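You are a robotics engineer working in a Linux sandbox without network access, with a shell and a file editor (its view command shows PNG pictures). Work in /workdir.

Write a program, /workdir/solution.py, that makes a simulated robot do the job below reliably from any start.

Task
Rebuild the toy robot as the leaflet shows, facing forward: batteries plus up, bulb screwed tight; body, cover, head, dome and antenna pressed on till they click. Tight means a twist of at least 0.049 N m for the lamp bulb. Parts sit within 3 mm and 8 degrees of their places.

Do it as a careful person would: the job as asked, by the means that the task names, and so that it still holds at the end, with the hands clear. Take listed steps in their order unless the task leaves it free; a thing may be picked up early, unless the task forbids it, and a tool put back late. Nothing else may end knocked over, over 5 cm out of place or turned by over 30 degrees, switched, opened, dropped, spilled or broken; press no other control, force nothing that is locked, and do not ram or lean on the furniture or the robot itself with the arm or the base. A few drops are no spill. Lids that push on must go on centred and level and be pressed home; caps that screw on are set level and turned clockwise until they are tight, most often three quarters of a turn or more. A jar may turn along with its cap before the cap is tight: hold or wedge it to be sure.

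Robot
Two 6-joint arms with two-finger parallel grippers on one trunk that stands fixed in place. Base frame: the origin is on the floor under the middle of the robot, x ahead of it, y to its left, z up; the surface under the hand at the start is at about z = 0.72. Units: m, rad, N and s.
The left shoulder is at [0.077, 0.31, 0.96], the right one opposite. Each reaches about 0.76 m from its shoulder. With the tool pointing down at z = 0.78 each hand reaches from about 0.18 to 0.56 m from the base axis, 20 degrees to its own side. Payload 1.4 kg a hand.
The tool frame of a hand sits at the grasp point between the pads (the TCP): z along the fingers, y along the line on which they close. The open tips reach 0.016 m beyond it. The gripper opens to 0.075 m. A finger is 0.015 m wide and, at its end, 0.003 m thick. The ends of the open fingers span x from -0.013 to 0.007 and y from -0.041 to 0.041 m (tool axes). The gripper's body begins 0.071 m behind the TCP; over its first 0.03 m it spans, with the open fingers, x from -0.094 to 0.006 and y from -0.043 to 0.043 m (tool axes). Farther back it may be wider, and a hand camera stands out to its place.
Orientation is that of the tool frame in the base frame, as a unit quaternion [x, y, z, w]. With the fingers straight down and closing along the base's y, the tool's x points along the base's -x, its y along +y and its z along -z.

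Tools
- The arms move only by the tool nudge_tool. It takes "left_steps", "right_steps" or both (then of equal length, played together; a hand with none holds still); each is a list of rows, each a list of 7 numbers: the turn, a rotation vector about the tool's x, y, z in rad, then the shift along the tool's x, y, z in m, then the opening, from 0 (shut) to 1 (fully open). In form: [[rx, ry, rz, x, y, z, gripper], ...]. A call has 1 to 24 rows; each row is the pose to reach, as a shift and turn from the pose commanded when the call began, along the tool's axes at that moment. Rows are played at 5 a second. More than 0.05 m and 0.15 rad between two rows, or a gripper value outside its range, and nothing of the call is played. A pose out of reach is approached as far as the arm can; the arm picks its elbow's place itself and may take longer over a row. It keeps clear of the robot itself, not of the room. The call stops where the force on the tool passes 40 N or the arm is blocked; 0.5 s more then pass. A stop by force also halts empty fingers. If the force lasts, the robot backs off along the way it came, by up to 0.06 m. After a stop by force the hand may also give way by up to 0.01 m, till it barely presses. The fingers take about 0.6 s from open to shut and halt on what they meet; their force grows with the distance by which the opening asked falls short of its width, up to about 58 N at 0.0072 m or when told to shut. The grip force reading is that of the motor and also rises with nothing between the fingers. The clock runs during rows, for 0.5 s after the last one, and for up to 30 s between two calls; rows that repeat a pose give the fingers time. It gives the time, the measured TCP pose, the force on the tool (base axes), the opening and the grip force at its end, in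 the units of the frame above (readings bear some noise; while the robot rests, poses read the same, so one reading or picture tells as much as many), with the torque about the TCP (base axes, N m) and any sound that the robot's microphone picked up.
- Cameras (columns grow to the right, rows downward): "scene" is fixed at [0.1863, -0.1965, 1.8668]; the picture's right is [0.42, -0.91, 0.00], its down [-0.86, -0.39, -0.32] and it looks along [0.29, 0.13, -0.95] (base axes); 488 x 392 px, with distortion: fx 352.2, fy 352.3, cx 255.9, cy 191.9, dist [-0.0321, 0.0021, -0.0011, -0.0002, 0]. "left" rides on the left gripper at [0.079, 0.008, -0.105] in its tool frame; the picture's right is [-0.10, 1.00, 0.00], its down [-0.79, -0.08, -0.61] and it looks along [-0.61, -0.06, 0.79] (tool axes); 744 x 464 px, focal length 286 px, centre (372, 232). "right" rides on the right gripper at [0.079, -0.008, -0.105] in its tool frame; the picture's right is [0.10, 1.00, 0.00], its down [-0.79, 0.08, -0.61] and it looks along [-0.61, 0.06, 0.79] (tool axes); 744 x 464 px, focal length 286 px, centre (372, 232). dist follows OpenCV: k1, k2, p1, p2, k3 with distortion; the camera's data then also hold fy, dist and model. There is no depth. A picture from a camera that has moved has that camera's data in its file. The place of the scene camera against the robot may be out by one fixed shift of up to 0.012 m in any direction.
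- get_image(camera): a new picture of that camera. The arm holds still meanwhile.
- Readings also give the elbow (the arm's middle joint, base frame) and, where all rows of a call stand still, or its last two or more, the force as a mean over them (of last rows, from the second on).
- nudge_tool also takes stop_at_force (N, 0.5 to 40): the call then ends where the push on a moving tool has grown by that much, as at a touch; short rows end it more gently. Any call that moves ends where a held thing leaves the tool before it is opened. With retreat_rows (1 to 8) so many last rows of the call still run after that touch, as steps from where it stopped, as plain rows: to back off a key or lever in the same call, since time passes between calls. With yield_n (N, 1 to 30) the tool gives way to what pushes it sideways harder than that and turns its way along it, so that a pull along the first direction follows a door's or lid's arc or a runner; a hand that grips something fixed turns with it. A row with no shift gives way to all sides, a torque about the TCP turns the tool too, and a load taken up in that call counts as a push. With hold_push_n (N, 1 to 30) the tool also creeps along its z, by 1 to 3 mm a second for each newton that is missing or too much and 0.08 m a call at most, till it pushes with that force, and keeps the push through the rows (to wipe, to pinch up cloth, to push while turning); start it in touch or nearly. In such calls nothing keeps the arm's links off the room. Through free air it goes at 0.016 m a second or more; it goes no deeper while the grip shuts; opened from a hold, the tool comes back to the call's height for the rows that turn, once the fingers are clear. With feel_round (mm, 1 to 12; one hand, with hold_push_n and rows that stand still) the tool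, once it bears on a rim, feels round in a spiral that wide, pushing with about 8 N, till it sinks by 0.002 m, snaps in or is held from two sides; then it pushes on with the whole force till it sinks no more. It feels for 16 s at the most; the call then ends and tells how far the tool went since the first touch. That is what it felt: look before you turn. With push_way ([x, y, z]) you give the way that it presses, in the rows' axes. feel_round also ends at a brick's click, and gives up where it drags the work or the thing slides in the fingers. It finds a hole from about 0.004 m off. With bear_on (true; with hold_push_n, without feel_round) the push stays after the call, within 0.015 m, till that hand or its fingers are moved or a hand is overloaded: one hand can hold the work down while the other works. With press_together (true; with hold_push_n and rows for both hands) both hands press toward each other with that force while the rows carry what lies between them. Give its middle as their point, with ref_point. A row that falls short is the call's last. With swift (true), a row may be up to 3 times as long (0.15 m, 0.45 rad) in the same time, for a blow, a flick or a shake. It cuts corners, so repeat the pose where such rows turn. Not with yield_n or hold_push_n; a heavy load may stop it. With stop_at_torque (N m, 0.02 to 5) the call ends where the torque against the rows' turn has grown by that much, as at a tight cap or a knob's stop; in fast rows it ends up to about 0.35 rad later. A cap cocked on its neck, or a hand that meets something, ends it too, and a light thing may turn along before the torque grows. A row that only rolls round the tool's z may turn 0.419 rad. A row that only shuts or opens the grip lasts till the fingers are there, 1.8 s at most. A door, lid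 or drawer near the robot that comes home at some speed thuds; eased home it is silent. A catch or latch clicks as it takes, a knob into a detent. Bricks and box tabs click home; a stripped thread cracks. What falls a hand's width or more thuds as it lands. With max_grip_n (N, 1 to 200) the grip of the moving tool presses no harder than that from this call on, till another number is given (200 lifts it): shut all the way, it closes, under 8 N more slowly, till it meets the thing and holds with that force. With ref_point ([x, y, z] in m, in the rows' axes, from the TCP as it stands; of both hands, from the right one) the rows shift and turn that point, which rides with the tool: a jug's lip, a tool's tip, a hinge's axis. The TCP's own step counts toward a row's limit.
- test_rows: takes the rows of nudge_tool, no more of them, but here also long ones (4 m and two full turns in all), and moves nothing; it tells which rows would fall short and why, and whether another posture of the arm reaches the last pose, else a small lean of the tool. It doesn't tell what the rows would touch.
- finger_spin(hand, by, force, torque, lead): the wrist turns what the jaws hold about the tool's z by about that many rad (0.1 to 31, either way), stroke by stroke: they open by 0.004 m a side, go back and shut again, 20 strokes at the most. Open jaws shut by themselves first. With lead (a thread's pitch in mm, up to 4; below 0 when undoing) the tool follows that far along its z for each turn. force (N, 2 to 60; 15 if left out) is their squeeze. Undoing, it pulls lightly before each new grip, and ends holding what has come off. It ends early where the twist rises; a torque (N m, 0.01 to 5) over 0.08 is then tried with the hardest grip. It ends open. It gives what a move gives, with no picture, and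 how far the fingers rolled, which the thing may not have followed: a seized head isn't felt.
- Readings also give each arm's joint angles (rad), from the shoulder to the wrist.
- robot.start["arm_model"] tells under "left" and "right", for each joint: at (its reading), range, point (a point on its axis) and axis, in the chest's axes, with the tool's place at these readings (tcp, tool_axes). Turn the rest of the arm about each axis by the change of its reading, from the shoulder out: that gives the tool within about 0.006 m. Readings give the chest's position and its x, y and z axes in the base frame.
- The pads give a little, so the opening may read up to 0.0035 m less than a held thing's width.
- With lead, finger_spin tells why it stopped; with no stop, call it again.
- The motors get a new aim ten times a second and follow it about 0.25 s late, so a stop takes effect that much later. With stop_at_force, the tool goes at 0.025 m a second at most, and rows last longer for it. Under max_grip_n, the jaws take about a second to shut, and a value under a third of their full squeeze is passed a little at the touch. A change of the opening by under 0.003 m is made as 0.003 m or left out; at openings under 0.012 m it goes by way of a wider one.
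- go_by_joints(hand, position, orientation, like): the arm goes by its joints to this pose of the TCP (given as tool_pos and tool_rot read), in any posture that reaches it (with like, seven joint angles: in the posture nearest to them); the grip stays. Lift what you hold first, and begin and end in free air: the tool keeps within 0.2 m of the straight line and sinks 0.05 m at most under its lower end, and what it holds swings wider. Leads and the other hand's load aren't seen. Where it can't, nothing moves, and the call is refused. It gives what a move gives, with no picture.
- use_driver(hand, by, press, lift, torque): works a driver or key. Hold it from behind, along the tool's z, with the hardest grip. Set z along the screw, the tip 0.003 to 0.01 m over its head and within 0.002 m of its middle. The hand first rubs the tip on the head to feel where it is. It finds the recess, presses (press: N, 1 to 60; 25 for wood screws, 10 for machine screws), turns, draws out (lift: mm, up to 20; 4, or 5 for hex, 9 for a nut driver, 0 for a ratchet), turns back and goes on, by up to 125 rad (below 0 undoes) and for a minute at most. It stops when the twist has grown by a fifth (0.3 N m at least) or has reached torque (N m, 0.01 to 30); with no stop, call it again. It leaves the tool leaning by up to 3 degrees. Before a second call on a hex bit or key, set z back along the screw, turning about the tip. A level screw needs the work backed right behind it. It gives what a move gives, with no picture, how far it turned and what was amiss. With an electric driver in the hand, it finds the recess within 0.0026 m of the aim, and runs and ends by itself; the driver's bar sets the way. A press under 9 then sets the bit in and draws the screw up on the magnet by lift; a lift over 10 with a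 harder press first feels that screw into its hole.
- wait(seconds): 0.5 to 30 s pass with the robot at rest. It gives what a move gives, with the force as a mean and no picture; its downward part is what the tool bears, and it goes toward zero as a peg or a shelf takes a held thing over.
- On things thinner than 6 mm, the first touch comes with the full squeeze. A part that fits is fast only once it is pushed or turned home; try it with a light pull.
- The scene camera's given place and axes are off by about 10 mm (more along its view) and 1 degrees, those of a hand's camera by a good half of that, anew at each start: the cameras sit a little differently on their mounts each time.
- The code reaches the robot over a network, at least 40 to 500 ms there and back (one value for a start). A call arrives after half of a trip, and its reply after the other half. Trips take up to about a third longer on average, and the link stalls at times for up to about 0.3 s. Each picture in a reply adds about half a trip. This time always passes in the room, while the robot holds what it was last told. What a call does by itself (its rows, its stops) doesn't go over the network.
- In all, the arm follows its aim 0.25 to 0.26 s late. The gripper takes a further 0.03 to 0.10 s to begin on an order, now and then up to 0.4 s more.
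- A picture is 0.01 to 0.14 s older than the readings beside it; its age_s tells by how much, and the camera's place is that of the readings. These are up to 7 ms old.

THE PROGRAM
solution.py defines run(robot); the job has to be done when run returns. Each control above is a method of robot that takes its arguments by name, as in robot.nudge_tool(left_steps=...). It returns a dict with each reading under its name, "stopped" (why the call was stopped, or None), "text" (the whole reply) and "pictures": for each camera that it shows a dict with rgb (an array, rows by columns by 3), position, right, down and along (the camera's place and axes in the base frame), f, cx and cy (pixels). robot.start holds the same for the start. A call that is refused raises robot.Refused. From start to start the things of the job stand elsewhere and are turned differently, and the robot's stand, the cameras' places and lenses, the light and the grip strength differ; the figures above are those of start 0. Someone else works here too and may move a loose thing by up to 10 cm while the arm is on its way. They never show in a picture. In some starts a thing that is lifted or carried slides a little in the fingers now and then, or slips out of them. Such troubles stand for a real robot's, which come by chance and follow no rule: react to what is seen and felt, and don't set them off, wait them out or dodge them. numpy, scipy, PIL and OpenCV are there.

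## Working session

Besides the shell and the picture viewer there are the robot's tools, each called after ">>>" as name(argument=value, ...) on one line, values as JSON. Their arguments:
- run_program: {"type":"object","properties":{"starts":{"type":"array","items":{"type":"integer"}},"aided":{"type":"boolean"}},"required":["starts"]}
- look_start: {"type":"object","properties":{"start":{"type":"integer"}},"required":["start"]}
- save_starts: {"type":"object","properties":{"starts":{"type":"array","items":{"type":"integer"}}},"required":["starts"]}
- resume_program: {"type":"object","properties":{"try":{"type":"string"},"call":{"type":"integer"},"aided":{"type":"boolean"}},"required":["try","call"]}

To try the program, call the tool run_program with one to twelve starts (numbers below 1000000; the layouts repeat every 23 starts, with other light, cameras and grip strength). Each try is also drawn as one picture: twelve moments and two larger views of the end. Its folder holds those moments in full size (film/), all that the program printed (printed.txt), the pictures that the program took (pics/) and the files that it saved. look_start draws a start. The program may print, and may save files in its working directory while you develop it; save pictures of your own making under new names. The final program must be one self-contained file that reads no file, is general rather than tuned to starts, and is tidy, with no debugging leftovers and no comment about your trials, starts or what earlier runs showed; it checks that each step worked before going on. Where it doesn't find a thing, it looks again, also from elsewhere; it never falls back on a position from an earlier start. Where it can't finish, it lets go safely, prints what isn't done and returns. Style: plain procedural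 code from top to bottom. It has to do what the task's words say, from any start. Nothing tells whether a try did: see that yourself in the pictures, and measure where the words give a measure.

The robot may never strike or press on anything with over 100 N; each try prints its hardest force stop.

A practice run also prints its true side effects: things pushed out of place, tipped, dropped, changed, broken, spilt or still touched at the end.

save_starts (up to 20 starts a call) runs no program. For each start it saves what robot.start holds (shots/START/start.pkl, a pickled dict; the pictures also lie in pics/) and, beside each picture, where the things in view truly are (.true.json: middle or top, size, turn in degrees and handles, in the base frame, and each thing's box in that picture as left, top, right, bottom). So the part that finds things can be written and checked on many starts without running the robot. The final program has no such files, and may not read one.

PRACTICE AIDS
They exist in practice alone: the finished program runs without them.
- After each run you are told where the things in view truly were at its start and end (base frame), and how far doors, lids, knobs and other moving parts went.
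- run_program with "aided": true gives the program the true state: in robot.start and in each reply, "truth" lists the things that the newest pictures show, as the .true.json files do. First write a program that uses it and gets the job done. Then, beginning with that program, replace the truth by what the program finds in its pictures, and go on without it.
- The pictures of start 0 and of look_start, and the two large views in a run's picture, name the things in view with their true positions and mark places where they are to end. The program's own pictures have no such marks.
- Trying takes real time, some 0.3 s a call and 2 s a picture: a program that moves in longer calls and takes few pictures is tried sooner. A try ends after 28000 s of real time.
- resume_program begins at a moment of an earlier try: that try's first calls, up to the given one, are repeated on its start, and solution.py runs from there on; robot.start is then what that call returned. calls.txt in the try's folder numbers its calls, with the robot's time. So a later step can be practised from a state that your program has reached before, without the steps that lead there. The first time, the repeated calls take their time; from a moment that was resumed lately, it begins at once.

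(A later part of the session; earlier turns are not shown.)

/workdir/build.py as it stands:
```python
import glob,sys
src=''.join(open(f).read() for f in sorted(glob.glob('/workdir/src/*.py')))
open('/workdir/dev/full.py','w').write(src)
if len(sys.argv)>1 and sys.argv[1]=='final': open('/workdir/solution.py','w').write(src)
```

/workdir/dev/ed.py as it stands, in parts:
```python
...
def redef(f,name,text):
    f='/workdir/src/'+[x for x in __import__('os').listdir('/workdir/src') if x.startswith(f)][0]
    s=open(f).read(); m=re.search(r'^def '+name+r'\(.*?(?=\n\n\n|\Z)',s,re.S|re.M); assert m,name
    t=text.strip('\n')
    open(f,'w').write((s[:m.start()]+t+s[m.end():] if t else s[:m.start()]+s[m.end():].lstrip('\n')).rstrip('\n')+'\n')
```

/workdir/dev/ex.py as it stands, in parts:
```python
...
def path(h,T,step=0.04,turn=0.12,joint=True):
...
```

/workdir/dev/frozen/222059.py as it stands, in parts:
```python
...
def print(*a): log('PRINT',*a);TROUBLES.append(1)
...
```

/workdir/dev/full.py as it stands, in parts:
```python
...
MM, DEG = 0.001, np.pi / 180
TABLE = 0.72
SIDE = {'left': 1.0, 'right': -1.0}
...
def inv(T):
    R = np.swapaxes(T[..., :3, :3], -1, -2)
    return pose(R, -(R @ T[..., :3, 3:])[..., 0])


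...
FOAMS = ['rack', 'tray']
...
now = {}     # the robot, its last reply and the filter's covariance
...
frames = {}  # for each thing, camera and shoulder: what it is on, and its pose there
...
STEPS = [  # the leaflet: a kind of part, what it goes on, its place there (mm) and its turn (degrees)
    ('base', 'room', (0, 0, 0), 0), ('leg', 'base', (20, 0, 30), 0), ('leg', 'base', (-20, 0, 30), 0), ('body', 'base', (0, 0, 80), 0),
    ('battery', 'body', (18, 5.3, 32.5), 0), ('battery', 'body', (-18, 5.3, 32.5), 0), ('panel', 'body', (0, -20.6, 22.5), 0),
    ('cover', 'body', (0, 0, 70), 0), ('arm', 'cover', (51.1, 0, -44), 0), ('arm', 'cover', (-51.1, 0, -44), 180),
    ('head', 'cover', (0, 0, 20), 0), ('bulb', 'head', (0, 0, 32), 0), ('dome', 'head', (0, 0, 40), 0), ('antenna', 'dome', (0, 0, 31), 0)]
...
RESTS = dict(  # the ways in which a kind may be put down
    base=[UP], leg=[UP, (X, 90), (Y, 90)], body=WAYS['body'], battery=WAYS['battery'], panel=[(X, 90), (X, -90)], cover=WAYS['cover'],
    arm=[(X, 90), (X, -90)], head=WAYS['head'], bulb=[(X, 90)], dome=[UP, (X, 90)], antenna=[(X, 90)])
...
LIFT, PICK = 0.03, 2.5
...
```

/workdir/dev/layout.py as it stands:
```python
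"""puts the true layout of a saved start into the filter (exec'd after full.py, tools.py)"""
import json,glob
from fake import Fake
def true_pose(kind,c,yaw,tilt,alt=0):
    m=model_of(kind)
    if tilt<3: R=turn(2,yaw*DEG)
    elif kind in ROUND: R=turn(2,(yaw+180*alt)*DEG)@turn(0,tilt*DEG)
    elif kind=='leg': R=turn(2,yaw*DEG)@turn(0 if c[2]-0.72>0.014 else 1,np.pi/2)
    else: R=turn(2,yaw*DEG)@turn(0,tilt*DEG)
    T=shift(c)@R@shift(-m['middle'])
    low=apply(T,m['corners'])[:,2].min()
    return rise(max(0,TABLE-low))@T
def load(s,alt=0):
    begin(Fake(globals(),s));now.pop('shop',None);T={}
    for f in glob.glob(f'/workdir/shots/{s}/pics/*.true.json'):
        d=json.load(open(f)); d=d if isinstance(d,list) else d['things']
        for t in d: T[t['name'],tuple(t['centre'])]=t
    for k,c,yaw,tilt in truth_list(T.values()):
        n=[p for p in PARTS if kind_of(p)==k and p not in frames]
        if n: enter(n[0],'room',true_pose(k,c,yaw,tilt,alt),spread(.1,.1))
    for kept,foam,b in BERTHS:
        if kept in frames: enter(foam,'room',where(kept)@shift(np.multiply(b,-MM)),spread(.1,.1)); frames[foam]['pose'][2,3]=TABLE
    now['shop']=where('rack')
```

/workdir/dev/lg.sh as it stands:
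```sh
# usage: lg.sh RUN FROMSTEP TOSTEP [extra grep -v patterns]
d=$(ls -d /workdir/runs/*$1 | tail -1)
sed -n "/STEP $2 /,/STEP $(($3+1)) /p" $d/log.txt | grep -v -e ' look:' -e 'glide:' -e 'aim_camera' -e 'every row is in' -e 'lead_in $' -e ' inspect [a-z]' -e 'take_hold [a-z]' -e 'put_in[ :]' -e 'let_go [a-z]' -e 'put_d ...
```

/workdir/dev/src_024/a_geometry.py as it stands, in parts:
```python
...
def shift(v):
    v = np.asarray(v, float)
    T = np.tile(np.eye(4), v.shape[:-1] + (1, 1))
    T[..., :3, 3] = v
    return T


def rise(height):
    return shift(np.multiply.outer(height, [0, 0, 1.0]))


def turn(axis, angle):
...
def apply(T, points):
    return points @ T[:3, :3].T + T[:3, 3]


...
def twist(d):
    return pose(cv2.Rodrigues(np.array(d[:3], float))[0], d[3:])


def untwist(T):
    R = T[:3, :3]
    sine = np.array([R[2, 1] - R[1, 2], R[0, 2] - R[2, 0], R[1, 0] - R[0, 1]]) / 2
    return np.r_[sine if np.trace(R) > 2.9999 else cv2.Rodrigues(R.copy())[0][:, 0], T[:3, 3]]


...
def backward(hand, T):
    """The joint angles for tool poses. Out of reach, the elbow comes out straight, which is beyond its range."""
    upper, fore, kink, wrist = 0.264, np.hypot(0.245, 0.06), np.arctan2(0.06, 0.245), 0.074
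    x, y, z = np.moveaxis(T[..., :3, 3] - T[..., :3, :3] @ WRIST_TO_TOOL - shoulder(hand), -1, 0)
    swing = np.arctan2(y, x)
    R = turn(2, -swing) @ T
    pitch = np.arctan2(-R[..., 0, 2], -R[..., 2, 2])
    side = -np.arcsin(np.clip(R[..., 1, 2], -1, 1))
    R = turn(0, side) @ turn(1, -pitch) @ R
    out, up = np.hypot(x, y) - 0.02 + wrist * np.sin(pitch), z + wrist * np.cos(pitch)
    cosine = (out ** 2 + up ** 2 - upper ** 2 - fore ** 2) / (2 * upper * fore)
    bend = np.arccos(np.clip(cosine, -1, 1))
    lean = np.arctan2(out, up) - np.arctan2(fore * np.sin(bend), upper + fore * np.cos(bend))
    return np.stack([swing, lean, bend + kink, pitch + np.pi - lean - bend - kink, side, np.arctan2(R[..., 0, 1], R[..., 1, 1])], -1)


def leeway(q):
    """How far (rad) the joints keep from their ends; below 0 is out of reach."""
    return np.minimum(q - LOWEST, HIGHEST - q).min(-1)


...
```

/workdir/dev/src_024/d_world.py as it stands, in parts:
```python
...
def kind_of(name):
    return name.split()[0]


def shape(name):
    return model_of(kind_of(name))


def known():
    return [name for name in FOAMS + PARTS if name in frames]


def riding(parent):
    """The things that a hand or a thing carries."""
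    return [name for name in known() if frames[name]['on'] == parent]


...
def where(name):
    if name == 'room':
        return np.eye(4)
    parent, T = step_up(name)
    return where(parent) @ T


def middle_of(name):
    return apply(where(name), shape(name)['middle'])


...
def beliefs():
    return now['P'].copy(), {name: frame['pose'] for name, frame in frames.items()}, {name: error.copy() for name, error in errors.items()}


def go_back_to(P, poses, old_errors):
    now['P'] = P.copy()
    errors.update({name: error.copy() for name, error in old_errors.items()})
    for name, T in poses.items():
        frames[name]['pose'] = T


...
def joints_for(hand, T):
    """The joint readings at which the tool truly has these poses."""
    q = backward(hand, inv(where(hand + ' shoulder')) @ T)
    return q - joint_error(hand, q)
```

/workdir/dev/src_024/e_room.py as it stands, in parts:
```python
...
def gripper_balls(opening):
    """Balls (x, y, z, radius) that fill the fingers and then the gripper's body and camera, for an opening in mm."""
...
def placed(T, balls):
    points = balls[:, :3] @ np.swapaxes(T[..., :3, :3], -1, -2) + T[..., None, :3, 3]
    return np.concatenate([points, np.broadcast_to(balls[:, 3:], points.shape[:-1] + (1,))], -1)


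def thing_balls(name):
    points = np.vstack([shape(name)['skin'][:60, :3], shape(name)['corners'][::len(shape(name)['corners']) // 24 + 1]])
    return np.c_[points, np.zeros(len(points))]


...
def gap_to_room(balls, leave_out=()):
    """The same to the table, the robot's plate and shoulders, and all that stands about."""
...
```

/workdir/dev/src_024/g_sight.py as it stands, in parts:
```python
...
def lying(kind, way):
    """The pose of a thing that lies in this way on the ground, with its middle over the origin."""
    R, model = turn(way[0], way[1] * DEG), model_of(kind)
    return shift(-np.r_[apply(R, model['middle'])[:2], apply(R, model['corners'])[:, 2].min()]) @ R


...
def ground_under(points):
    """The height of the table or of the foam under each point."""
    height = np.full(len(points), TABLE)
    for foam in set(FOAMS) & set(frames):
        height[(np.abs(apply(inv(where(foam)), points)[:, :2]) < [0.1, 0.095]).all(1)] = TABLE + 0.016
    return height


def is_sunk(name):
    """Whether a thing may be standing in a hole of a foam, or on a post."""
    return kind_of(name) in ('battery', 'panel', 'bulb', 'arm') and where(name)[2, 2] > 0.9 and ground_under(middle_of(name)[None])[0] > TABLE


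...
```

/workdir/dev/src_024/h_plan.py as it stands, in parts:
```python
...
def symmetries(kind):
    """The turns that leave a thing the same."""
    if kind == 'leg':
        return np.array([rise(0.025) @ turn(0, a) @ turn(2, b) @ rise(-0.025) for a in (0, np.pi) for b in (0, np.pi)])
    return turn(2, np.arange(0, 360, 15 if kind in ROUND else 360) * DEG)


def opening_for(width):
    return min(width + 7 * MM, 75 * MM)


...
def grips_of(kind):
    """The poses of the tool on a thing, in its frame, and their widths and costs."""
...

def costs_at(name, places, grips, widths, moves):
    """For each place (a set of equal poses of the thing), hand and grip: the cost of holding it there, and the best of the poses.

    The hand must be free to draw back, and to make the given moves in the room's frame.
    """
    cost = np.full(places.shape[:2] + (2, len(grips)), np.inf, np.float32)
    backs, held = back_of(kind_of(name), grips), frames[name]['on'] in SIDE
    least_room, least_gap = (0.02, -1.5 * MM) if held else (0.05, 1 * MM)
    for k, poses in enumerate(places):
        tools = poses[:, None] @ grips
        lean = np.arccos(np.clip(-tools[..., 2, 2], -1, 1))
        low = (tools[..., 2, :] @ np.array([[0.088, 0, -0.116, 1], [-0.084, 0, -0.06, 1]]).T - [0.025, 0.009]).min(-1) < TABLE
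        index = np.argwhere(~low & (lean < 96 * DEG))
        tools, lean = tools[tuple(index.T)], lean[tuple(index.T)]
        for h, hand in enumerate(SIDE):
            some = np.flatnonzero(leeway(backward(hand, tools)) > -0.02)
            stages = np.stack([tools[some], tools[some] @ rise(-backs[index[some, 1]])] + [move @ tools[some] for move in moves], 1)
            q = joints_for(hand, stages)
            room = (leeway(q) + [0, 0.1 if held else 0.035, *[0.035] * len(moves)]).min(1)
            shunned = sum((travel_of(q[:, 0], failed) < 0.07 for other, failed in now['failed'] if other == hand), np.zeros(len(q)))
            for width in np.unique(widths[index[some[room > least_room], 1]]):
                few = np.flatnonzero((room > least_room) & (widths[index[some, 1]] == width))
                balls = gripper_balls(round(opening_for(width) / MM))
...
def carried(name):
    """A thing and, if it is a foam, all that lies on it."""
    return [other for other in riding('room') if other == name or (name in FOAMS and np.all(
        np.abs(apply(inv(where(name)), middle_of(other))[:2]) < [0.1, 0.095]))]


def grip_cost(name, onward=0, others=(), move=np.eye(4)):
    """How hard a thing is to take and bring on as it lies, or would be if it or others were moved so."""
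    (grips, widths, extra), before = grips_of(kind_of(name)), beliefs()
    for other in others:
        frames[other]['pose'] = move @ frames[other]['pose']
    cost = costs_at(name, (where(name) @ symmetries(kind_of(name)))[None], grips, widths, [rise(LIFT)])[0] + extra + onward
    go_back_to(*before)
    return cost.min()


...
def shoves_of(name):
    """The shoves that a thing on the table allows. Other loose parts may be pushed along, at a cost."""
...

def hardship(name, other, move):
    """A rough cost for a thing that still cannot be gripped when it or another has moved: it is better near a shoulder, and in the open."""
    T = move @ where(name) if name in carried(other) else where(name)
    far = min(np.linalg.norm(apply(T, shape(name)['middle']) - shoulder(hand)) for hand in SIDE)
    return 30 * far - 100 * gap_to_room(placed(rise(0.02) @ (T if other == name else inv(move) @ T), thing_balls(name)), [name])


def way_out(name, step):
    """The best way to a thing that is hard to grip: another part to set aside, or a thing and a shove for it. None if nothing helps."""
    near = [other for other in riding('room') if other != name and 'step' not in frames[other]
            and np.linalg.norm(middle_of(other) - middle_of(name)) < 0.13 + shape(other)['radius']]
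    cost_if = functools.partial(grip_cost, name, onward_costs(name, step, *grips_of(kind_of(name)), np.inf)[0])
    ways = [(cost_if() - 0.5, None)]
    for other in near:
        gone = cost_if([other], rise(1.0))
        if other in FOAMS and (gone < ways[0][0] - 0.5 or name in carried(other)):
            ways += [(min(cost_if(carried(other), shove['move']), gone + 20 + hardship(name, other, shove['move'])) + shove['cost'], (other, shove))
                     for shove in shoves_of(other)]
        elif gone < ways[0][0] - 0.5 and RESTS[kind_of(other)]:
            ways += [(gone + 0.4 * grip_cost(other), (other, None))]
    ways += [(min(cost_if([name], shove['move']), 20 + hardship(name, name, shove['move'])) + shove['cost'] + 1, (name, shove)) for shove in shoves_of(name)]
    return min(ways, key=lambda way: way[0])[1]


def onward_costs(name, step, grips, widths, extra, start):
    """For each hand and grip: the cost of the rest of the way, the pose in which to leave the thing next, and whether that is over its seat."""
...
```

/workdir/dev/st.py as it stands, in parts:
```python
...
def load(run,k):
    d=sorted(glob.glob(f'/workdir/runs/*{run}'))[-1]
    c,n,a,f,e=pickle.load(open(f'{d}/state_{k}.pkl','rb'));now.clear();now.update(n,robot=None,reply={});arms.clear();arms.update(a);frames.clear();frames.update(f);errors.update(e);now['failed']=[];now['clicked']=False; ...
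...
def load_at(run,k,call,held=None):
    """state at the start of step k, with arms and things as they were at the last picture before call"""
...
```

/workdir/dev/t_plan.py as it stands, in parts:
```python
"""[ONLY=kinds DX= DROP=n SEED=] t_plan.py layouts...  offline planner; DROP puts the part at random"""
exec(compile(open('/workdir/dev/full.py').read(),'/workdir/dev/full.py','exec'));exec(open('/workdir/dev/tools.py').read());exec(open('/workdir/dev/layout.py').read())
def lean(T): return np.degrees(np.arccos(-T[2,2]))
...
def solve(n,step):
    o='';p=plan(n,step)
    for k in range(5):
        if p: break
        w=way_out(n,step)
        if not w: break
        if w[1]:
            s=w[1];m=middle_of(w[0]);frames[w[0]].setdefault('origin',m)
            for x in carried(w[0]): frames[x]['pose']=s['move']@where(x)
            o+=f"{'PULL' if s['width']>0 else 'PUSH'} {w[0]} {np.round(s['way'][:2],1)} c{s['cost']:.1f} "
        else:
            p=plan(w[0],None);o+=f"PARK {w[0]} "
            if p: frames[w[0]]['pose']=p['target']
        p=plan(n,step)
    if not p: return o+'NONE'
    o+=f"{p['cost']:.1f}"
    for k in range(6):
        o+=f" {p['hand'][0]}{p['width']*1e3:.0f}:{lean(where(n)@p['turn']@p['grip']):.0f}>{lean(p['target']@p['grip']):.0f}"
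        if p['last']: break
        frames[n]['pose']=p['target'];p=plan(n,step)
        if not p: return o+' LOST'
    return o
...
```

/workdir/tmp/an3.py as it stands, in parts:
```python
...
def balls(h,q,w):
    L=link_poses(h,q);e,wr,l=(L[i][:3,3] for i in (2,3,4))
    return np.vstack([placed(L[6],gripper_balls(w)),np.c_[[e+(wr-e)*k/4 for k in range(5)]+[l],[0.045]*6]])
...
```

```bash
cd /workdir; export OMP_NUM_THREADS=1 OPENBLAS_NUM_THREADS=1; cat > tmp/e1.py <<'E'
import sys;sys.path.insert(0,'/workdir/dev');from ed import *
sub('a','''"""The joint angles for tool poses. Out of reach, the elbow comes out straight, which is beyond its range."""''',
 '''"""The joint angles for tool poses. The farther one is out of reach, the farther the elbow comes out beyond its range."""''')
sub('a','''    return np.stack([swing, lean, bend + kink, pitch''','''    elbow = bend + kink - 1.3 * np.maximum(cosine - 1, 0)
    return np.stack([swing, lean, elbow, pitch''')
redef('h','hardship','')
sub('h','''def costs_at(''','''def from_above(tools):
    """Which poses of the tool keep its body and camera over the table, and do not point up."""
    heights = tools[..., 2, :] @ np.array([[0.088, 0, -0.116, 1], [-0.084, 0, -0.06, 1]]).T - [0.025, 0.009]
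    return (heights.min(-1) > TABLE) & (tools[..., 2, 2] < np.sin(6 * DEG))


def costs_at(''')
sub('h','''        lean = np.arccos(np.clip(-tools[..., 2, 2], -1, 1))
        low = (tools[..., 2, :] @ np.array([[0.088, 0, -0.116, 1], [-0.084, 0, -0.06, 1]]).T - [0.025, 0.009]).min(-1) < TABLE
        index = np.argwhere(~low & (lean < 96 * DEG))
        tools, lean = tools[tuple(index.T)], lean[tuple(index.T)]
''','''        index, tools = np.argwhere(from_above(tools)), tools[from_above(tools)]
        lean = np.arccos(np.clip(-tools[:, 2, 2], -1, 1))
''')
redef('h','grip_cost','''
def shortfall(name, useful):
    """About how far (m) a thing is from having one of the useful grips, given for each hand, in reach and clear of everything."""
    (grips, widths, _), equal, least = grips_of(kind_of(name)), symmetries(kind_of(name))[::3], 1.0
    for (h, hand), width in itertools.product(enumerate(SIDE), np.unique(widths)):
        tools = ((where(name) @ equal)[:, None] @ grips[useful[h] & (widths == width)]).reshape(-1, 4, 4)
        tools = tools[from_above(tools)]
        lacks = 0.1 * np.maximum(0.1 - leeway(joints_for(hand, tools)), 0)
        best = np.argsort(lacks)[:400:2]
        if len(best) and lacks[best[0]] < least:
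            gaps = gap_to_room(placed(tools[best], gripper_balls(round(opening_for(width) / MM))), [name])
            least = min(least, np.min(lacks[best] + 6 * np.maximum(2 * MM - gaps, 0)))
    return least


def grip_cost(name, onward=0, others=(), move=np.eye(4)):
    """How hard a thing is to take and bring on as it lies, or would be if it or others were moved so. Over 20, it cannot be taken."""
    (grips, widths, extra), before = grips_of(kind_of(name)), beliefs()
    for other in others:
        frames[other]['pose'] = move @ frames[other]['pose']
    cost = costs_at(name, (where(name) @ symmetries(kind_of(name)))[None], grips, widths, [rise(LIFT)])[0][0]
    cost = np.min(cost + extra + onward)
    cost = cost if cost < np.inf else 25 + 400 * shortfall(name, np.zeros((2, len(grips))) + onward < np.inf)
    go_back_to(*before)
    return cost
''')
sub('h','''            ways += [(min(cost_if(carried(other), shove['move']), gone + 20 + hardship(name, other, shove['move'])) + shove['cost'], (other, shove))
                     for shove in shoves_of(other)]
''','''            ways += [(cost_if(carried(other), shove['move']) + shove['cost'], (other, shove)) for shove in shoves_of(other)]
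''')
sub('h','''(min(cost_if([name], shove['move']), 20 + hardship(name, name, shove['move'])) + shove['cost'] + 1,''','''(cost_if([name], shove['move']) + shove['cost'] + 1,''')
E
python tmp/e1.py; python build.py; cat > tmp/a2.py <<'E'
import sys;sys.argv=['x']
src=open('dev/t_plan.py').read().split("if __name__")[0];exec(src);exec(open('dev/st.py').read())
load('024_start66',3)
t=time.process_time()
print(grip_cost('body'))
print(solve('body',STEPS[3]),middle_of('body'),time.process_time()-t)
E
python tmp/a2.py
```

```text
43.64529272952141
PUSH tray [-0.  1.] c0.2 3.1 l53:74>23 [0.66 0.08 0.76] 4.818377111
```

```bash
cd /workdir; export OMP_NUM_THREADS=1 OPENBLAS_NUM_THREADS=1; cat > tmp/e1.py <<'E'
import sys;sys.path.insert(0,'/workdir/dev');from ed import *
redef('h','carried','''
def carried(name):
    """A thing and, if it is a foam, all that lies or leans on it."""
    return [other for other in riding('room') if other == name or (name in FOAMS and np.any(
        np.all(np.abs(placed(inv(where(name)) @ where(other), thing_balls(other))[:, :2]) < [0.094, 0.089], 1)))]
''')
E
python tmp/e1.py; python build.py
python - <<'E'
s=open('/workdir/dev/t_plan.py').read()
s=s.replace("for k in range(5):\n        if p: break","for k in range(9):\n        if p: break")
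s=s.replace("            for x in carried(w[0]): frames[x]['pose']=s['move']@where(x)\n","""            d=untwist(shift(-m)@s['move']@shift(m))
            if ERR: d=d*np.r_[[ch.uniform(.5,1.3)]*3,[ch.uniform(.75,1.1)]*3]+[0,0,ch.normal(0,3)*DEG,*ch.normal(0,.002,2),0]
            for x in carried(w[0]): frames[x]['pose']=shift(m)@twist(d)@shift(-m)@where(x)
            if w[0]==n and not is_sunk(n):
                c=apply(where(n),shape(n)['corners']);g=ground_under(placed(where(n),thing_balls(n))[:,:3])
                if g.max()<TABLE+.001 and n=='body': frames[n]['pose']=shift([*middle_of(n)[:2],TABLE])@turn(2,np.arctan2(where(n)[1,0],where(n)[0,0]))@lying('body',(X,90))
""")
open('/workdir/dev/t_plan.py','w').write(s)
E
grep -n -A8 -e 'def lying' -e 'def ground_under' -e '^WAYS' -e 'def is_sunk' src/*.py | cut -c1-190
cat > tmp/a2.py <<'E'
import sys;sys.argv=['x']
src=open('dev/t_plan.py').read().split("if __name__")[0];exec(src);exec(open('dev/st.py').read())
ERR=1
for call in (211,211,235,253,277,301,319,341):
    load_at('024_start66',3,call);frames['tray']['origin']=np.array([.545,.139,.728])
    t=time.process_time()
    print(call,'%.1f'%grip_cost('body'),solve('body',STEPS[3]),np.round(middle_of('body'),3),'%.0f'%(time.process_time()-t),flush=True)
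E
python tmp/a2.py
```

```text
src/g_sight.py:6:WAYS = dict(  # how each kind of thing may lie: an axis, and the degrees by which it is turned about that
src/g_sight.py-7-    rack=[UP], tray=[UP], base=[UP], body=[(X, 90), (Y, 90), (Y, -90), UP, (X, -90)], cover=[UP, (X, 90), (X, -90)],
src/g_sight.py-8-    head=[UP, (X, 90), (X, -90), (Y, 90), (Y, -90), (X, 180)], arm=[UP, (X, 90), (X, -90), (Y, 90)],
src/g_sight.py-9-    panel=[UP, (X, 90), (X, -90)], leg=[UP, (X, 90), (Y, 90)], battery=[UP, (X, 90)], dome=[UP, (X, 90), (X, 137), (X, 180)],
src/g_sight.py-10-    bulb=[UP, (X, 90)], antenna=[(X, 90)])
src/g_sight.py-11-TELLS = [  # a colour that gives a kind away, the least and most of it that shows (square mm), and the score that a fit must reach
src/g_sight.py-12-    ('base', 'teal', 2500, 12000, 0.62), ('body', 'red', 1500, 10000, 0.62), ('cover', 'teal', 1500, 9000, 0.6), ('head', 'red', 25, 800, 0.61),
src/g_sight.py-13-    ('arm', 'red', 50, 900, 0.63), ('panel', 'cream', 400, 3500, 0.55), ('leg', 'stripe', 50, 1200, 0.65), ('battery', 'green', 80, 800, 0.65),
src/g_sight.py-14-    ('dome', 'red', 60, 330, 0.62), ('dome', 'glass', 500, 2500, 0.63), ('bulb', 'orange', 70, 450, 0.5), ('antenna', 'red', 40, 220, 0.56)]
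--
src/g_sight.py:21:def lying(kind, way):
src/g_sight.py-22-    """The pose of a thing that lies in this way on the ground, with its middle over the origin."""
src/g_sight.py-23-    R, model = turn(way[0], way[1] * DEG), model_of(kind)
src/g_sight.py-24-    return shift(-np.r_[apply(R, model['middle'])[:2], apply(R, model['corners'])[:, 2].min()]) @ R
src/g_sight.py-25-
src/g_sight.py-26-
src/g_sight.py-27-def headings(kind, way, step):
src/g_sight.py-28-    whole = step if kind in ROUND and way[1] % 180 == 0 else 180 if kind == 'leg' else 360
src/g_sight.py-29-    return turn(2, np.arange(0, whole, step) * DEG)
--
src/g_sight.py:192:def ground_under(points):
src/g_sight.py-193-    """The height of the table or of the foam under each point."""
src/g_sight.py-194-    height = np.full(len(points), TABLE)
src/g_sight.py-195-    for foam in set(FOAMS) & set(frames):
src/g_sight.py-196-        height[(np.abs(apply(inv(where(foam)), points)[:, :2]) < [0.1, 0.095]).all(1)] = TABLE + 0.016
src/g_sight.py-197-    return height
src/g_sight.py-198-
src/g_sight.py-199-
src/g_sight.py:200:def is_sunk(name):
src/g_sight.py-201-    """Whether a thing may be standing in a hole of a foam, or on a post."""
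src/g_sight.py-202-    return kind_of(name) in ('battery', 'panel', 'bulb', 'arm') and where(name)[2, 2] > 0.9 and ground_under(middle_of(name)[None])[0] > TABLE
src/g_sight.py-203-
src/g_sight.py-204-
src/g_sight.py-205-def rest_on_ground(name):
src/g_sight.py-206-    """Once a thing is seen to lie flat on the table or on foam, tells the filter that it does so exactly."""
src/g_sight.py-207-    frame, kind, T = frames[name], kind_of(name), where(name)
src/g_sight.py-208-    if frame['on'] != 'room' or frame['resting'] or is_sunk(name):
211 43.6 PUSH body [ 0.4 -0.9] c0.1 2.3 l53:74>23 [0.67 0.05 0.76] 5
211 43.6 PUSH body [ 0.4 -0.9] c0.1 2.3 l53:74>23 [0.67 0.04 0.76] 4
235 33.5 PUSH body [ 0.1 -1. ] c0.0 1.5 l53:72>0 [0.67 0.09 0.76] 4
253 30.7 NONE [0.67 0.08 0.76] 4
277 52.1 PUSH body [ 0. -1.] c0.1 NONE [0.68 0.09 0.76] 8
301 78.8 PUSH body [ 1. -0.] c0.3 PUSH body [1.  0.2] c0.1 PUSH body [0.9 0.4] c0.3 6.6 l70:60>30 l53:45>45 [0.33 0.13 0.76] 15
319 60.0 PUSH body [1.  0.2] c0.1 PUSH body [0.9 0.5] c0.3 5.7 l70:52>38 l53:45>45 [0.33 0.13 0.76] 12
341 50.2 PUSH body [0.9 0.5] c0.3 6.8 l70:52>38 l53:45>45 [0.33 0.13 0.76] 7
```

```bash
cd /workdir; export OMP_NUM_THREADS=1 OPENBLAS_NUM_THREADS=1; cat > tmp/e1.py <<'E'
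import sys;sys.path.insert(0,'/workdir/dev');from ed import *
redef('h','slide_of','''
def slide_of(name, point, way, length):
    """The move that a thing on the table makes when it is pushed at a point. It turns only till the fingers slide along it."""
    middle = middle_of(name)
    lever = np.cross(point - middle, way)[2]
    angle = np.clip(length * lever / ((0.68 * shape(name)['radius']) ** 2 + lever ** 2), -15 * DEG, 15 * DEG)
    return shift(middle + (length - angle * lever) * way) @ turn(2, angle) @ shift(-middle)
''')
redef('h','way_out','''
def way_out(name, step):
    """The best way to a thing that is hard to grip: another part to set aside, or a thing and a shove for it. None if nothing helps."""
    near = [other for other in riding('room') if other != name and 'step' not in frames[other]
            and np.linalg.norm(middle_of(other) - middle_of(name)) < 0.13 + shape(other)['radius']]
    cost_if = functools.partial(grip_cost, name, onward_costs(name, step, *grips_of(kind_of(name)), np.inf)[0])
    better = cost_if() - 0.5
    ways = [(better + 12 * (better > 20), None)]
    for other in near:
        gone = cost_if([other], rise(1.0))
        if other in FOAMS and (gone < better or name in carried(other)):
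            ways += [(cost_if(carried(other), shove['move']) + shove['cost'], (other, shove)) for shove in shoves_of(other)]
        elif gone < better and RESTS[kind_of(other)]:
            ways += [(gone + 0.4 * grip_cost(other), (other, None))]
    ways += [(cost_if([name], shove['move']) + shove['cost'] + 1, (name, shove)) for shove in shoves_of(name)]
    return min(ways, key=lambda way: way[0])[1]
''')
E
python tmp/e1.py; python build.py; sed -i 's/ch.uniform(.5,1.3)\]\*3/ch.uniform(.6,1.2)]*3/' dev/t_plan.py; python tmp/a2.py &
(ONLY=body ERR=1 SEED=1 python dev/t_plan.py 0 20 22 18 12 7 20 0 11 4 20 0 | cut -c1-400); wait
```

```text
211 43.6 PUSH body [ 0.4 -0.9] c0.1 2.3 l53:74>23 [0.67 0.05 0.76] 5
211 43.6 PUSH body [ 0.4 -0.9] c0.1 2.3 l53:74>23 [0.67 0.04 0.76] 5
235 33.5 PUSH body [ 0.1 -1. ] c0.1 1.6 l53:72>7 [0.67 0.08 0.76] 4
253 30.7 PUSH tray [ 0. -1.] c0.0 PUSH tray [ 0.1 -1. ] c0.0 PUSH tray [ 0. -1.] c0.0 PUSH tray [-0.  1.] c0.1 PUSH tray [ 0. -1.] c0.0 PUSH tray [-0.1  1. ] c0.1 PUSH tray [ 0.1 -1. ] c0.0 PUSH tray [1.  0.2] c0.0 PUSH tray [-0.2  1. ] c0.1 NONE [0.71 0.07 0.76] 39
0 [ 1. 11.] [1. 1.] cpu8 body PUSH body [ 0.5 -0.9] c0.0 6.1 l70:54>38 r53:45>45
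20 [-10.   6.] [-7.  5.] cpu4 body PUSH body [ 0.4 -0.9] c0.0 2.1 r53:76>7 | -
22 [-19.   3.] [-2.  2.] cpu4 body 5.7 r70:60>30 l53:45>45 | -
18 [13. -7.] [-0. -3.] cpu3 body 5.9 r70:60>30 r53:45>45
12 [6. 7.] [-1. -4.] cpu3 body 5.7 l70:55>38 l53:45>45
7 [-11.   6.] [2. 1.] cpu3 body 5.7 r70:60>30 r53:45>45
20 [-3. -9.] [1. 1.] cpu4 body PUSH body [ 0.4 -0.9] c0.1 2.3 r53:76>15 | -
0 [ 9. -9.] [-3.  6.] cpu11 body PUSH body [ 0.5 -0.9] c0.0 PUSH body [ 0.6 -0.8] c0.1 5.6 l70:54>38 r53:45>45
11 [8. 0.] [-0.  1.] cpu3 body 5.4 l70:53>38 r53:45>45
4 [-9.  8.] [-3. -2.] cpu3 body 5.4 r70:52>38 l53:45>45
20 [-13.  12.] [-0. -1.] cpu4 body PUSH body [ 0.4 -0.9] c0.0 2.2 r53:76>15 | -
0 [15.  3.] [ 0. -4.] cpu7 body PUSH body [ 0.5 -0.9] c0.0 5.9 l70:54>38 r53:45>45
277 52.1 PUSH body [ 0. -1.] c0.0 PUSH tray [ 0. -1.] c0.0 PUSH tray [ 0.2 -1. ] c0.0 PUSH tray [1.  0.2] c0.0 PUSH tray [-0.2  1. ] c0.1 PUSH tray [ 0.1 -1. ] c0.0 PUSH tray [ 0.3 -1. ] c0.0 PUSH tray [-0.2  1. ] c0.1 PUSH tray [ 0.1 -1. ] c0.0 NONE [0.7  0.07 0.76] 40
301 78.8 PUSH body [0. 1.] c0.3 PUSH body [ 0.3 -1. ] c0.2 5.8 l70:53>38 l53:45>45 [0.33 0.13 0.76] 13
319 60.0 PUSH body [ 0.2 -1. ] c0.0 PUSH body [0.9 0.4] c0.1 PUSH tray [ 0. -1.] c0.0 6.5 l70:60>30 l53:45>45 [0.33 0.13 0.76] 15
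341 50.2 PUSH body [0.9 0.5] c0.2 PUSH body [0.7 0.7] c0.3 PUSH tray [ 0. -1.] c0.0 PUSH tray [ 0.1 -1. ] c0.0 PUSH body [0.5 0.9] c0.5 PUSH body [0.3 0.9] c0.4 PUSH body [0.3 1. ] c0.4 PUSH body [ 0.9 -0.3] c0.3 PUSH body [0.1 1. ] c0.4 NONE [0.8  0.28 0.75] 35
```

```bash
cd /workdir; export OMP_NUM_THREADS=1 OPENBLAS_NUM_THREADS=1; cat > tmp/a3.py <<'E'
exec(open('dev/st.py').read())
load('024_start66',3)
for n in known():
    if n!='body' and 'step' not in frames[n]: del frames[n]
now.pop('shop')
for d in (.56,.59,.62,.65,.68,.71,.74):
    o=[]
    for phi in range(-90,91,10):
        frames['body']['pose']=shift([.06+d,.3,TABLE])@turn(2,phi*DEG)@lying('body',(X,90))
        o.append('%3.0f'%grip_cost('body'))
    print(d,' '.join(o))
E
python tmp/a3.py
```

```text
0.56  52  48   2   1   1   1   1   1   1   1   1   1   1   1   1   1   1  45  50
0.59  65  60  45   1   1   1   1   1   1   1   1   1   1   1   1   1  41  57  63
0.62  79  74  57  40   1   1   1   1   1   1   1   1   1   1   1   3  53  70  77
0.65  94  88  69  52  30   2   1   1   1   1   1   1   1   1   3  49  66  84  91
0.68  98  98  83  64  50  37   2   2   1   1   1   2   2  28  48  61  79  98  98
0.71  98  98  97  78  63  52  44  29   3   2   3   3  42  50  60  74  93  98  98
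0.74  98  98  98  92  76  65  56  50  46  45  46  49  54  62  73  88  98  98 102
```

```bash
cd /workdir; export OMP_NUM_THREADS=1 OPENBLAS_NUM_THREADS=1; cat > tmp/a3.py <<'E'
exec(open('dev/st.py').read())
for call in (253,341):
    load_at('024_start66',3,call);name='body'
    on=onward_costs(name, STEPS[3], *grips_of('body'), np.inf)[0]
    print(call,grip_cost(name,on),grip_cost(name),np.isfinite(on).mean())
    for s in shoves_of(name):
        m=middle_of(name);d=untwist(shift(-m)@s['move']@shift(m))
        print(s['hand'],np.round(s['way'][:2],1),'%.0f c%.1f rot %.0f'%(s['travel']*1e3,s['cost'],d[2]/DEG),np.round(d[3:5]*1e3),'%.1f %.1f'%(grip_cost(name,on,[name],s['move']),grip_cost(name,0,[name],s['move'])))
E
python tmp/a3.py
```

```text
253 30.46945051745542 30.700165268507007 0.8367875647668394
left [ 0.2 -1. ] 27 c0.1 rot 13 [  3. -13.] 30.5 30.5
left [ 0.2 -1. ] 45 c0.1 rot 15 [  8. -31.] 30.5 30.5
left [ 0.2 -1. ] 27 c0.1 rot -1 [  5. -19.] 30.5 30.5
left [ 0.2 -1. ] 48 c0.1 rot -1 [ 10. -39.] 30.5 30.5
left [ 0.2 -1. ] 27 c0.1 rot -13 [  3. -12.] 30.7 30.7
left [ 0.2 -1. ] 47 c0.2 rot -15 [  8. -31.] 30.5 30.5
left [1.  0.2] 28 c0.1 rot 13 [13.  3.] 30.5 30.5
left [1.  0.2] 48 c0.1 rot 15 [31.  8.] 30.5 30.7
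left [1.  0.2] 34 c0.1 rot -0 [19.  5.] 30.5 30.7
left [1.  0.2] 52 c0.1 rot -0 [39. 10.] 30.5 30.5
left [1.  0.2] 26 c0.1 rot -13 [13.  3.] 35.4 31.5
left [1.  0.2] 49 c0.1 rot -15 [31.  8.] 36.9 36.9
right [-0.2  1. ] 28 c0.4 rot 1 [-5. 19.] 37.6 37.6
right [-0.2  1. ] 48 c0.4 rot 1 [-10.  39.] 50.3 50.3
left [-0.2  1. ] 26 c0.3 rot -13 [-3. 13.] 39.2 39.2
left [-0.2  1. ] 46 c0.3 rot -15 [-8. 31.] 53.8 54.0
341 50.19246002489254 50.19246002489254 0.8367875647668394
left [ 0.5 -0.9] 26 c0.1 rot 13 [  6. -12.] 46.8 46.8
left [ 0.5 -0.9] 46 c0.1 rot 15 [ 15. -29.] 49.3 49.3
left [ 0.5 -0.9] 26 c0.1 rot -0 [  9. -18.] 53.8 53.8
left [ 0.5 -0.9] 46 c0.2 rot -0 [ 19. -35.] 57.7 57.7
left [ 0.5 -0.9] 26 c0.3 rot -13 [  6. -12.] 72.1 72.1
left [ 0.5 -0.9] 46 c0.3 rot -15 [ 15. -29.] 79.2 79.2
left [0.9 0.5] 27 c0.2 rot 13 [12.  6.] 41.3 41.3
left [0.9 0.5] 50 c0.3 rot 15 [29. 15.] 46.5 46.5
left [0.9 0.5] 28 c0.1 rot -0 [18.  9.] 58.1 58.1
left [0.9 0.5] 51 c0.2 rot -0 [35. 19.] 66.4 66.4
left [0.9 0.5] 28 c0.1 rot -13 [12.  6.] 76.3 76.3
left [0.9 0.5] 47 c0.1 rot -15 [29. 15.] 88.9 88.9
```

```bash
cd /workdir; export OMP_NUM_THREADS=1 OPENBLAS_NUM_THREADS=1; cat > tmp/e1.py <<'E'
import sys;sys.path.insert(0,'/workdir/dev');from ed import *
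sub('h','''            gaps = gap_to_room(placed(tools[best], gripper_balls(round(opening_for(width) / MM))), [name])
            least = min(least, np.min(lacks[best] + 6 * np.maximum(2 * MM - gaps, 0)))
''','''            balls = placed(tools[best], gripper_balls(round(opening_for(width) / MM)))
            grounded = np.min(balls[..., 2] - balls[..., 3], -1) < TABLE + 2 * MM
            least = min(least, np.min(lacks[best] + grounded + 6 * np.maximum(2 * MM - gap_to_room(balls, [name]), 0)))
''')
sub('h','''    ways = [(better + 12 * (better > 20), None)]
''','''    ways = [(better, None)]
''')
sub('h','''    ways += [(cost_if([name], shove['move']) + shove['cost'] + 1, (name, shove)) for shove in shoves_of(name)]
    return min(ways, key=lambda way: way[0])[1]''','''    own = [(cost_if([name], shove['move']) + shove['cost'] + 1, (name, shove)) for shove in shoves_of(name)]
    return min(ways + own, key=lambda way: way[0] + 12 * (way[1] is None and better > 20) + np.inf ** (way in ways[1:] and way[0] >= better) - 1)[1]''')
redef('h','way_out','''
def way_out(name, step):
    """The best way to a thing that is hard to grip: another part to set aside, or a thing and a shove for it. None if nothing helps."""
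    near = [other for other in riding('room') if other != name and 'step' not in frames[other]
            and np.linalg.norm(middle_of(other) - middle_of(name)) < 0.13 + shape(other)['radius']]
    cost_if = functools.partial(grip_cost, name, onward_costs(name, step, *grips_of(kind_of(name)), np.inf)[0])
    better, ways = cost_if() - 0.5, []
    for other in near:
        gone = cost_if([other], rise(1.0))
        if other in FOAMS and (gone < better or name in carried(other)):
            ways += [(cost_if(carried(other), shove['move']) + shove['cost'], (other, shove)) for shove in shoves_of(other)]
        elif gone < better and RESTS[kind_of(other)]:
            ways += [(gone + 0.4 * grip_cost(other), (other, None))]
    ways = [way for way in ways if way[0] < better] + [(better + 12 * (better > 20), None)]
    ways += [(cost_if([name], shove['move']) + shove['cost'] + 1, (name, shove)) for shove in shoves_of(name)]
    return min(ways, key=lambda way: way[0])[1]
''')
E
python tmp/e1.py; python build.py; python tmp/a2.py &
(ONLY=body ERR=1 SEED=2 DROP=5 python dev/t_plan.py 0 20 7 | cut -c1-400); wait
```

```text
211 43.6 PUSH body [ 0.4 -0.9] c0.1 2.3 l53:74>23 [0.67 0.05 0.76] 5
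211 43.6 PUSH body [ 0.4 -0.9] c0.1 2.3 l53:74>23 [0.67 0.04 0.76] 4
235 39.1 PUSH body [ 0.1 -1. ] c0.1 1.6 l53:72>7 [0.67 0.08 0.76] 4
253 61.5 PUSH body [ 0.2 -1. ] c0.1 PUSH body [ 0.4 -0.9] c0.1 PUSH body [-0.5  0.9] c0.5 PUSH body [0.9 0.5] c0.3 PUSH body [0.8 0.7] c0.3 6.3 l70:52>38 l53:45>45 [0.33 0.13 0.76] 24
0 body (1, -90) 0.399 -0.293 125 z0.720 | 3.7 r53:0>0 r53:45>45
0 body (0, 0) 0.304 -0.283 318 z0.720 | 1.5 r53:8>8
0 body (1, -90) 0.440 -0.016 310 z0.720 | 1.8 l53:68>22
0 body (0, 90) 0.434 0.051 122 z0.720 | 5.4 l70:53>38 r53:45>45
0 body (1, -90) 0.327 -0.297 217 z0.720 | 3.7 r53:0>0 r53:45>45
0 [-10.  -5.] [ 3. -1.] cpu10 
20 body (1, -90) 0.497 -0.043 15 z0.720 | 3.7 l53:45>45 l53:0>0
20 body (1, 90) 0.368 0.210 282 z0.720 | 2.3 l53:38>52
20 body (0, 90) 0.368 -0.413 298 z0.720 | 5.6 r70:52>38 l53:45>45
20 body (0, 90) 0.306 -0.381 353 z0.720 | 7.2 r70:38>52 r53:45>45
20 body (1, 90) 0.375 -0.387 140 z0.720 | 3.7 r53:45>45 r53:0>0
20 [-17. -12.] [-6.  1.] cpu13 -
7 body (0, -90) 0.298 -0.247 223 z0.720 | 9.1 r70:7>7 r70:38>52 l53:52>38
7 body (0, -90) 0.592 -0.008 348 z0.720 | 5.8 r70:38>52 l53:52>38
7 body (0, -90) 0.561 -0.040 257 z0.720 | 8.3 r70:38>52 r53:0>0 r53:45>45
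7 body (1, -90) 0.271 0.197 242 z0.720 | 2.3 l53:60>30
7 body (0, 90) 0.338 -0.245 168 z0.720 | 7.3 r70:38>52 l53:45>45
7 [-6.  1.] [-2.  2.] cpu20 
277 93.8 PUSH body [-0.  1.] c0.4 PUSH body [0.9 0.3] c0.1 6.2 l70:52>38 l53:45>45 [0.33 0.13 0.76] 12
301 78.8 PUSH body [0. 1.] c0.3 PUSH body [ 0.3 -1. ] c0.1 6.8 l70:60>30 l53:45>45 [0.33 0.13 0.76] 11
319 60.0 PUSH body [ 0.2 -1. ] c0.0 7.3 l70:60>30 l53:45>45 [0.33 0.13 0.76] 7
341 50.2 PUSH body [0.9 0.5] c0.2 PUSH tray [ 0. -1.] c0.0 PUSH body [0.7 0.7] c0.3 PUSH tray [ 0.2 -1. ] c0.0 6.7 l70:60>30 l53:45>45 [0.33 0.13 0.76] 19
```

```bash
cd /workdir; for s in 59 46 51 67 68; do echo "--- $s"; W=150 bash dev/lg.sh 024_start$s 3 3 | grep -e 'plan:' -e way_out -e 'shove' -e Trouble -e 'STEP' -e 'lead_in' -e review -e press_on -e thud| grep -v 'plan: None'; done
```

```text
--- 59
[171] ======== STEP 3 ('body', 'base', (0, 0, 80), 0)
[174] plan: body cost 8.1 left w70 lean 38>52 last False to [0.36 0.12 0.76] pad [ 6. 15. 35.]
[190] plan: body cost 7.0 left w70 lean 39>51 last False to [0.36 0.12 0.76] pad [ 7. 15. 35.]
[203] plan: body cost 3.7 right w53 lean 0>0 last False to [0.3  0.16 0.76] pad [32.  0. 36.]
[215] plan: body cost 3.7 right w53 lean 0>0 last False to [0.3  0.16 0.76] pad [33. -0. 37.]
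[230] plan: body cost 1.2 right w53 lean 45>45 last True to [ 0.32 -0.04  0.8 ] pad [32.  0. 53.]
[242] plan: body cost 0.6 right w53 lean 45>45 last True to [ 0.32 -0.04  0.8 ] pad [33. -0. 54.]
[293] lead_in: False
[314] lead_in: True
[322] press_on_top 
[338] ======== STEP 4 ('battery', 'body', (18, 5.3, 32.5), 0)
--- 46
[201] ======== STEP 3 ('body', 'base', (0, 0, 80), 0)
[204] way_out: body -> body left w-7 way [0.88 0.47 0.  ] travel 50 cost 0.1
[204] shove body est [675, 114, 757] y118 t103 true [671, 119, 758] y119 t103
[224] shove: est [697, 130, 754] y144 t96 true [693, 137, 755] y145 t96
[227] plan: body cost 5.4 left w70 lean 51>30 last False to [0.3  0.16 0.76] pad [ 8. 12. 35.]
[243] plan: body cost 4.0 left w70 lean 52>32 last False to [0.3  0.16 0.76] pad [ 8. 13. 35.]
[256] plan: body cost 1.2 right w53 lean 45>45 last True to [ 0.32 -0.04  0.8 ] pad [32.  0. 53.]
[269] plan: body cost 0.6 right w53 lean 45>44 last True to [ 0.32 -0.04  0.8 ] pad [31. -0. 53.]
[320] lead_in: False
[345] lead_in: True
[353] press_on_top 
[373] ======== STEP 4 ('battery', 'body', (18, 5.3, 32.5), 0)
--- 51
[171] ======== STEP 3 ('body', 'base', (0, 0, 80), 0)
[175] plan: body cost 7.6 left w70 lean 37>52 last False to [0.36 0.12 0.76] pad [21. 17. 35.]
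[188] plan: body cost 6.1 left w70 lean 38>53 last False to [0.36 0.12 0.76] pad [21. 17. 35.]
[210] plan: body cost 0.0 right w53 lean 0>0 last True to [ 0.32 -0.04  0.8 ] pad [31.  0. 54.]
[221] PRINT Trouble: the body sits another way in the jaws.
[222] plan: body cost 0.0 right w53 lean 0>1 last True to [ 0.32 -0.04  0.8 ] pad [27.  0. 74.]
[242] lead_in: True
[250] press_on_top 
[264] ======== STEP 4 ('battery', 'body', (18, 5.3, 32.5), 0)
--- 67
[162] ======== STEP 3 ('body', 'base', (0, 0, 80), 0)
[165] plan: body cost 6.2 right w70 lean 60>30 last False to [ 0.35 -0.36  0.76] pad [ 2. 16. 35.]
[206] PRINT Trouble: the fingers did not get round the body.
[211] plan: body cost 6.2 right w70 lean 45>45 last False to [0.27 0.14 0.76] pad [ 2.  9. 35.]
[230] plan: body cost 4.8 right w70 lean 46>43 last False to [0.27 0.14 0.76] pad [ 2. 10. 35.]
[243] plan: body cost 2.0 left w53 lean 52>37 last True to [ 0.32 -0.04  0.8 ] pad [32.  0. 36.]
[256] plan: body cost 0.9 left w53 lean 53>37 last True to [ 0.32 -0.04  0.8 ] pad [32. -0. 37.]
[277] lead_in: True
[285] press_on_top 
[304] ======== STEP 4 ('battery', 'body', (18, 5.3, 32.5), 0)
--- 68
[168] ======== STEP 3 ('body', 'base', (0, 0, 80), 0)
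[171] way_out: body -> tray left w-7 way [-0.08 -1.    0.  ] travel 28 cost 0.0
[171] shove tray est [563, 133, 728] y-94 t0 true [559, 128, 728] y-94 t0
[188] shove: est [562, 105, 728] y-92 t0 true [558, 100, 728] y-92 t0
[191] plan: body cost 6.4 right w70 lean 60>30 last False to [0.36 0.16 0.76] pad [-8. 12. 35.]
[208] plan: body cost 4.0 right w70 lean 61>30 last False to [0.32 0.1  0.76] pad [-9. 13. 35.]
[220] PRINT Trouble: the right arm was stopped (out of reach).
[226] plan: body cost 1.2 left w53 lean 45>45 last True to [ 0.32 -0.04  0.8 ] pad [-31.   0.  37.]
[226] PRINT Trouble: the right arm has no clear way.
[237] plan: body cost 1.2 left w53 lean 52>38 last True to [ 0.32 -0.04  0.8 ] pad [-32.   0.  36.]
[247] plan: body cost 0.4 left w53 lean 52>38 last True to [ 0.32 -0.04  0.8 ] pad [-30.  -0.  37.]
[273] lead_in: True
[281] press_on_top 
[301] ======== STEP 4 ('battery', 'body', (18, 5.3, 32.5), 0)
```

```bash
cd /workdir; W=210 bash dev/lg.sh 024_start59 3 3 | awk '/\[24[2-9]\]|\[2[5-9][0-9]\]|\[3[01][0-9]\]/' | head -90
```

```text
[242] check_hold body 0.86 moved [0.0 -0.0 -0.2 0.8 -0.0 0.8] w52.8 est [329, 131, 791] y-132 t90 true [326, 110, 791] y-144 t90
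[242] plan: body cost 0.6 right w53 lean 45>45 last True to [ 0.32 -0.04  0.8 ] pad [33. -0. 54.]
[246] check_hold body 0.87 moved [0.3 -0.1 0.0 -0.0 0.0 -0.2] w52.8 est [319, -38, 866] y-135 t0 true [310, -58, 866] y-137 t0
[251] off [0.4 -0.0 -1.0 -2.2 0.1 28.9] s0.85 doubt 0.47
[255] bring 4 [0.3 0.2 1.0 -0.6 -0.3 -10.9] > [-0.0 0.3 0.0 -1.1 -1.6 -0.9]
[257] off [0.2 0.3 0.0 -3.3 -0.8 18.9] s0.85 doubt 0.48
[261] bring 4 [-0.0 0.4 -0.0 -1.2 -2.3 -2.7] > [0.8 0.2 -0.5 0.4 -0.6 0.3]
[262] dip: 7.9 z 812.0 F[-2.8, -1.7, 0.0]
[264] off [0.7 -1.0 0.3 -0.2 0.2 12.2] s0.85 doubt 0.48
[265] press: 2.0 at [317.9 -40.9 811.3] lean 44.3 F[-0.4, -0.7, 2.4]
[268] off [0.7 -1.1 0.3 0.1 0.1 11.8] s0.85 doubt 0.48
[269] dip: -4.4 z 815.9 F[1.0, 0.6, -1.4]
[273] bring 4 [0.7 0.3 -0.3 -0.8 -0.8 0.2] > [0.8 0.1 -0.3 -0.6 0.1 0.3]
[274] dip: 7.9 z 811.7 F[-3.5, -3.0, 0.8]
[276] off [0.6 -1.2 0.2 0.3 0.2 11.7] s0.86 doubt 0.48
[277] press: 2.0 at [318.  -41.3 811.1] lean 44.2 F[1.0, 1.1, 0.0]
[280] off [0.6 -1.2 0.2 0.3 0.1 11.6] s0.85 doubt 0.47
[281] dip: -4.6 z 817.7 F[-0.5, -0.7, 0.1]
[285] bring 4 [0.6 0.3 -0.1 -1.6 -0.5 -1.5] > [0.9 0.2 -0.5 0.2 -0.3 -0.7]
[286] dip: 8.9 z 811.7 F[-1.4, -1.1, -0.3]
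[288] off [0.8 -1.2 0.4 0.5 0.2 11.9] s0.86 doubt 0.48
[289] press: 2.0 at [318.4 -42.  811.1] lean 44.1 F[1.1, 0.7, 1.3]
[292] off [0.8 -1.3 0.3 0.5 0.3 11.8] s0.88 doubt 0.48
[293] dip: -4.4 z 816.3 F[0.9, 0.0, -2.3]
[293] lead_in: False
[296] off [0.8 -0.1 0.4 -3.8 0.1 27.3] s0.86 doubt 0.42
[301] off [0.6 0.2 0.9 -4.6 -0.6 27.4] s0.85 doubt 0.57
[305] bring 4 [0.3 0.6 -0.9 -1.7 -2.5 -9.4] > [0.1 -0.0 -0.3 0.5 -0.0 1.2]
[307] off [0.2 -0.1 0.4 -1.1 0.1 16.6] s0.87 doubt 0.54
[308] dip: 8.6 z 810.8 F[-0.9, -0.5, -0.7]
[310] off [0.1 -0.9 0.5 -0.1 -0.3 11.3] s0.88 doubt 0.57
[311] press: 2.0 at [317.8 -41.  810.4] lean 44.3 F[1.1, 0.1, 1.2]
[314] off [0.1 -1.0 0.5 0.2 -0.4 11.3] s0.89 doubt 0.60
[314] lead_in: True
[314] lower_in 
[317] off [-0.1 -0.1 0.1 -1.0 -0.2 1.6] s0.89 doubt 0.51
[317] lower_in: True
```

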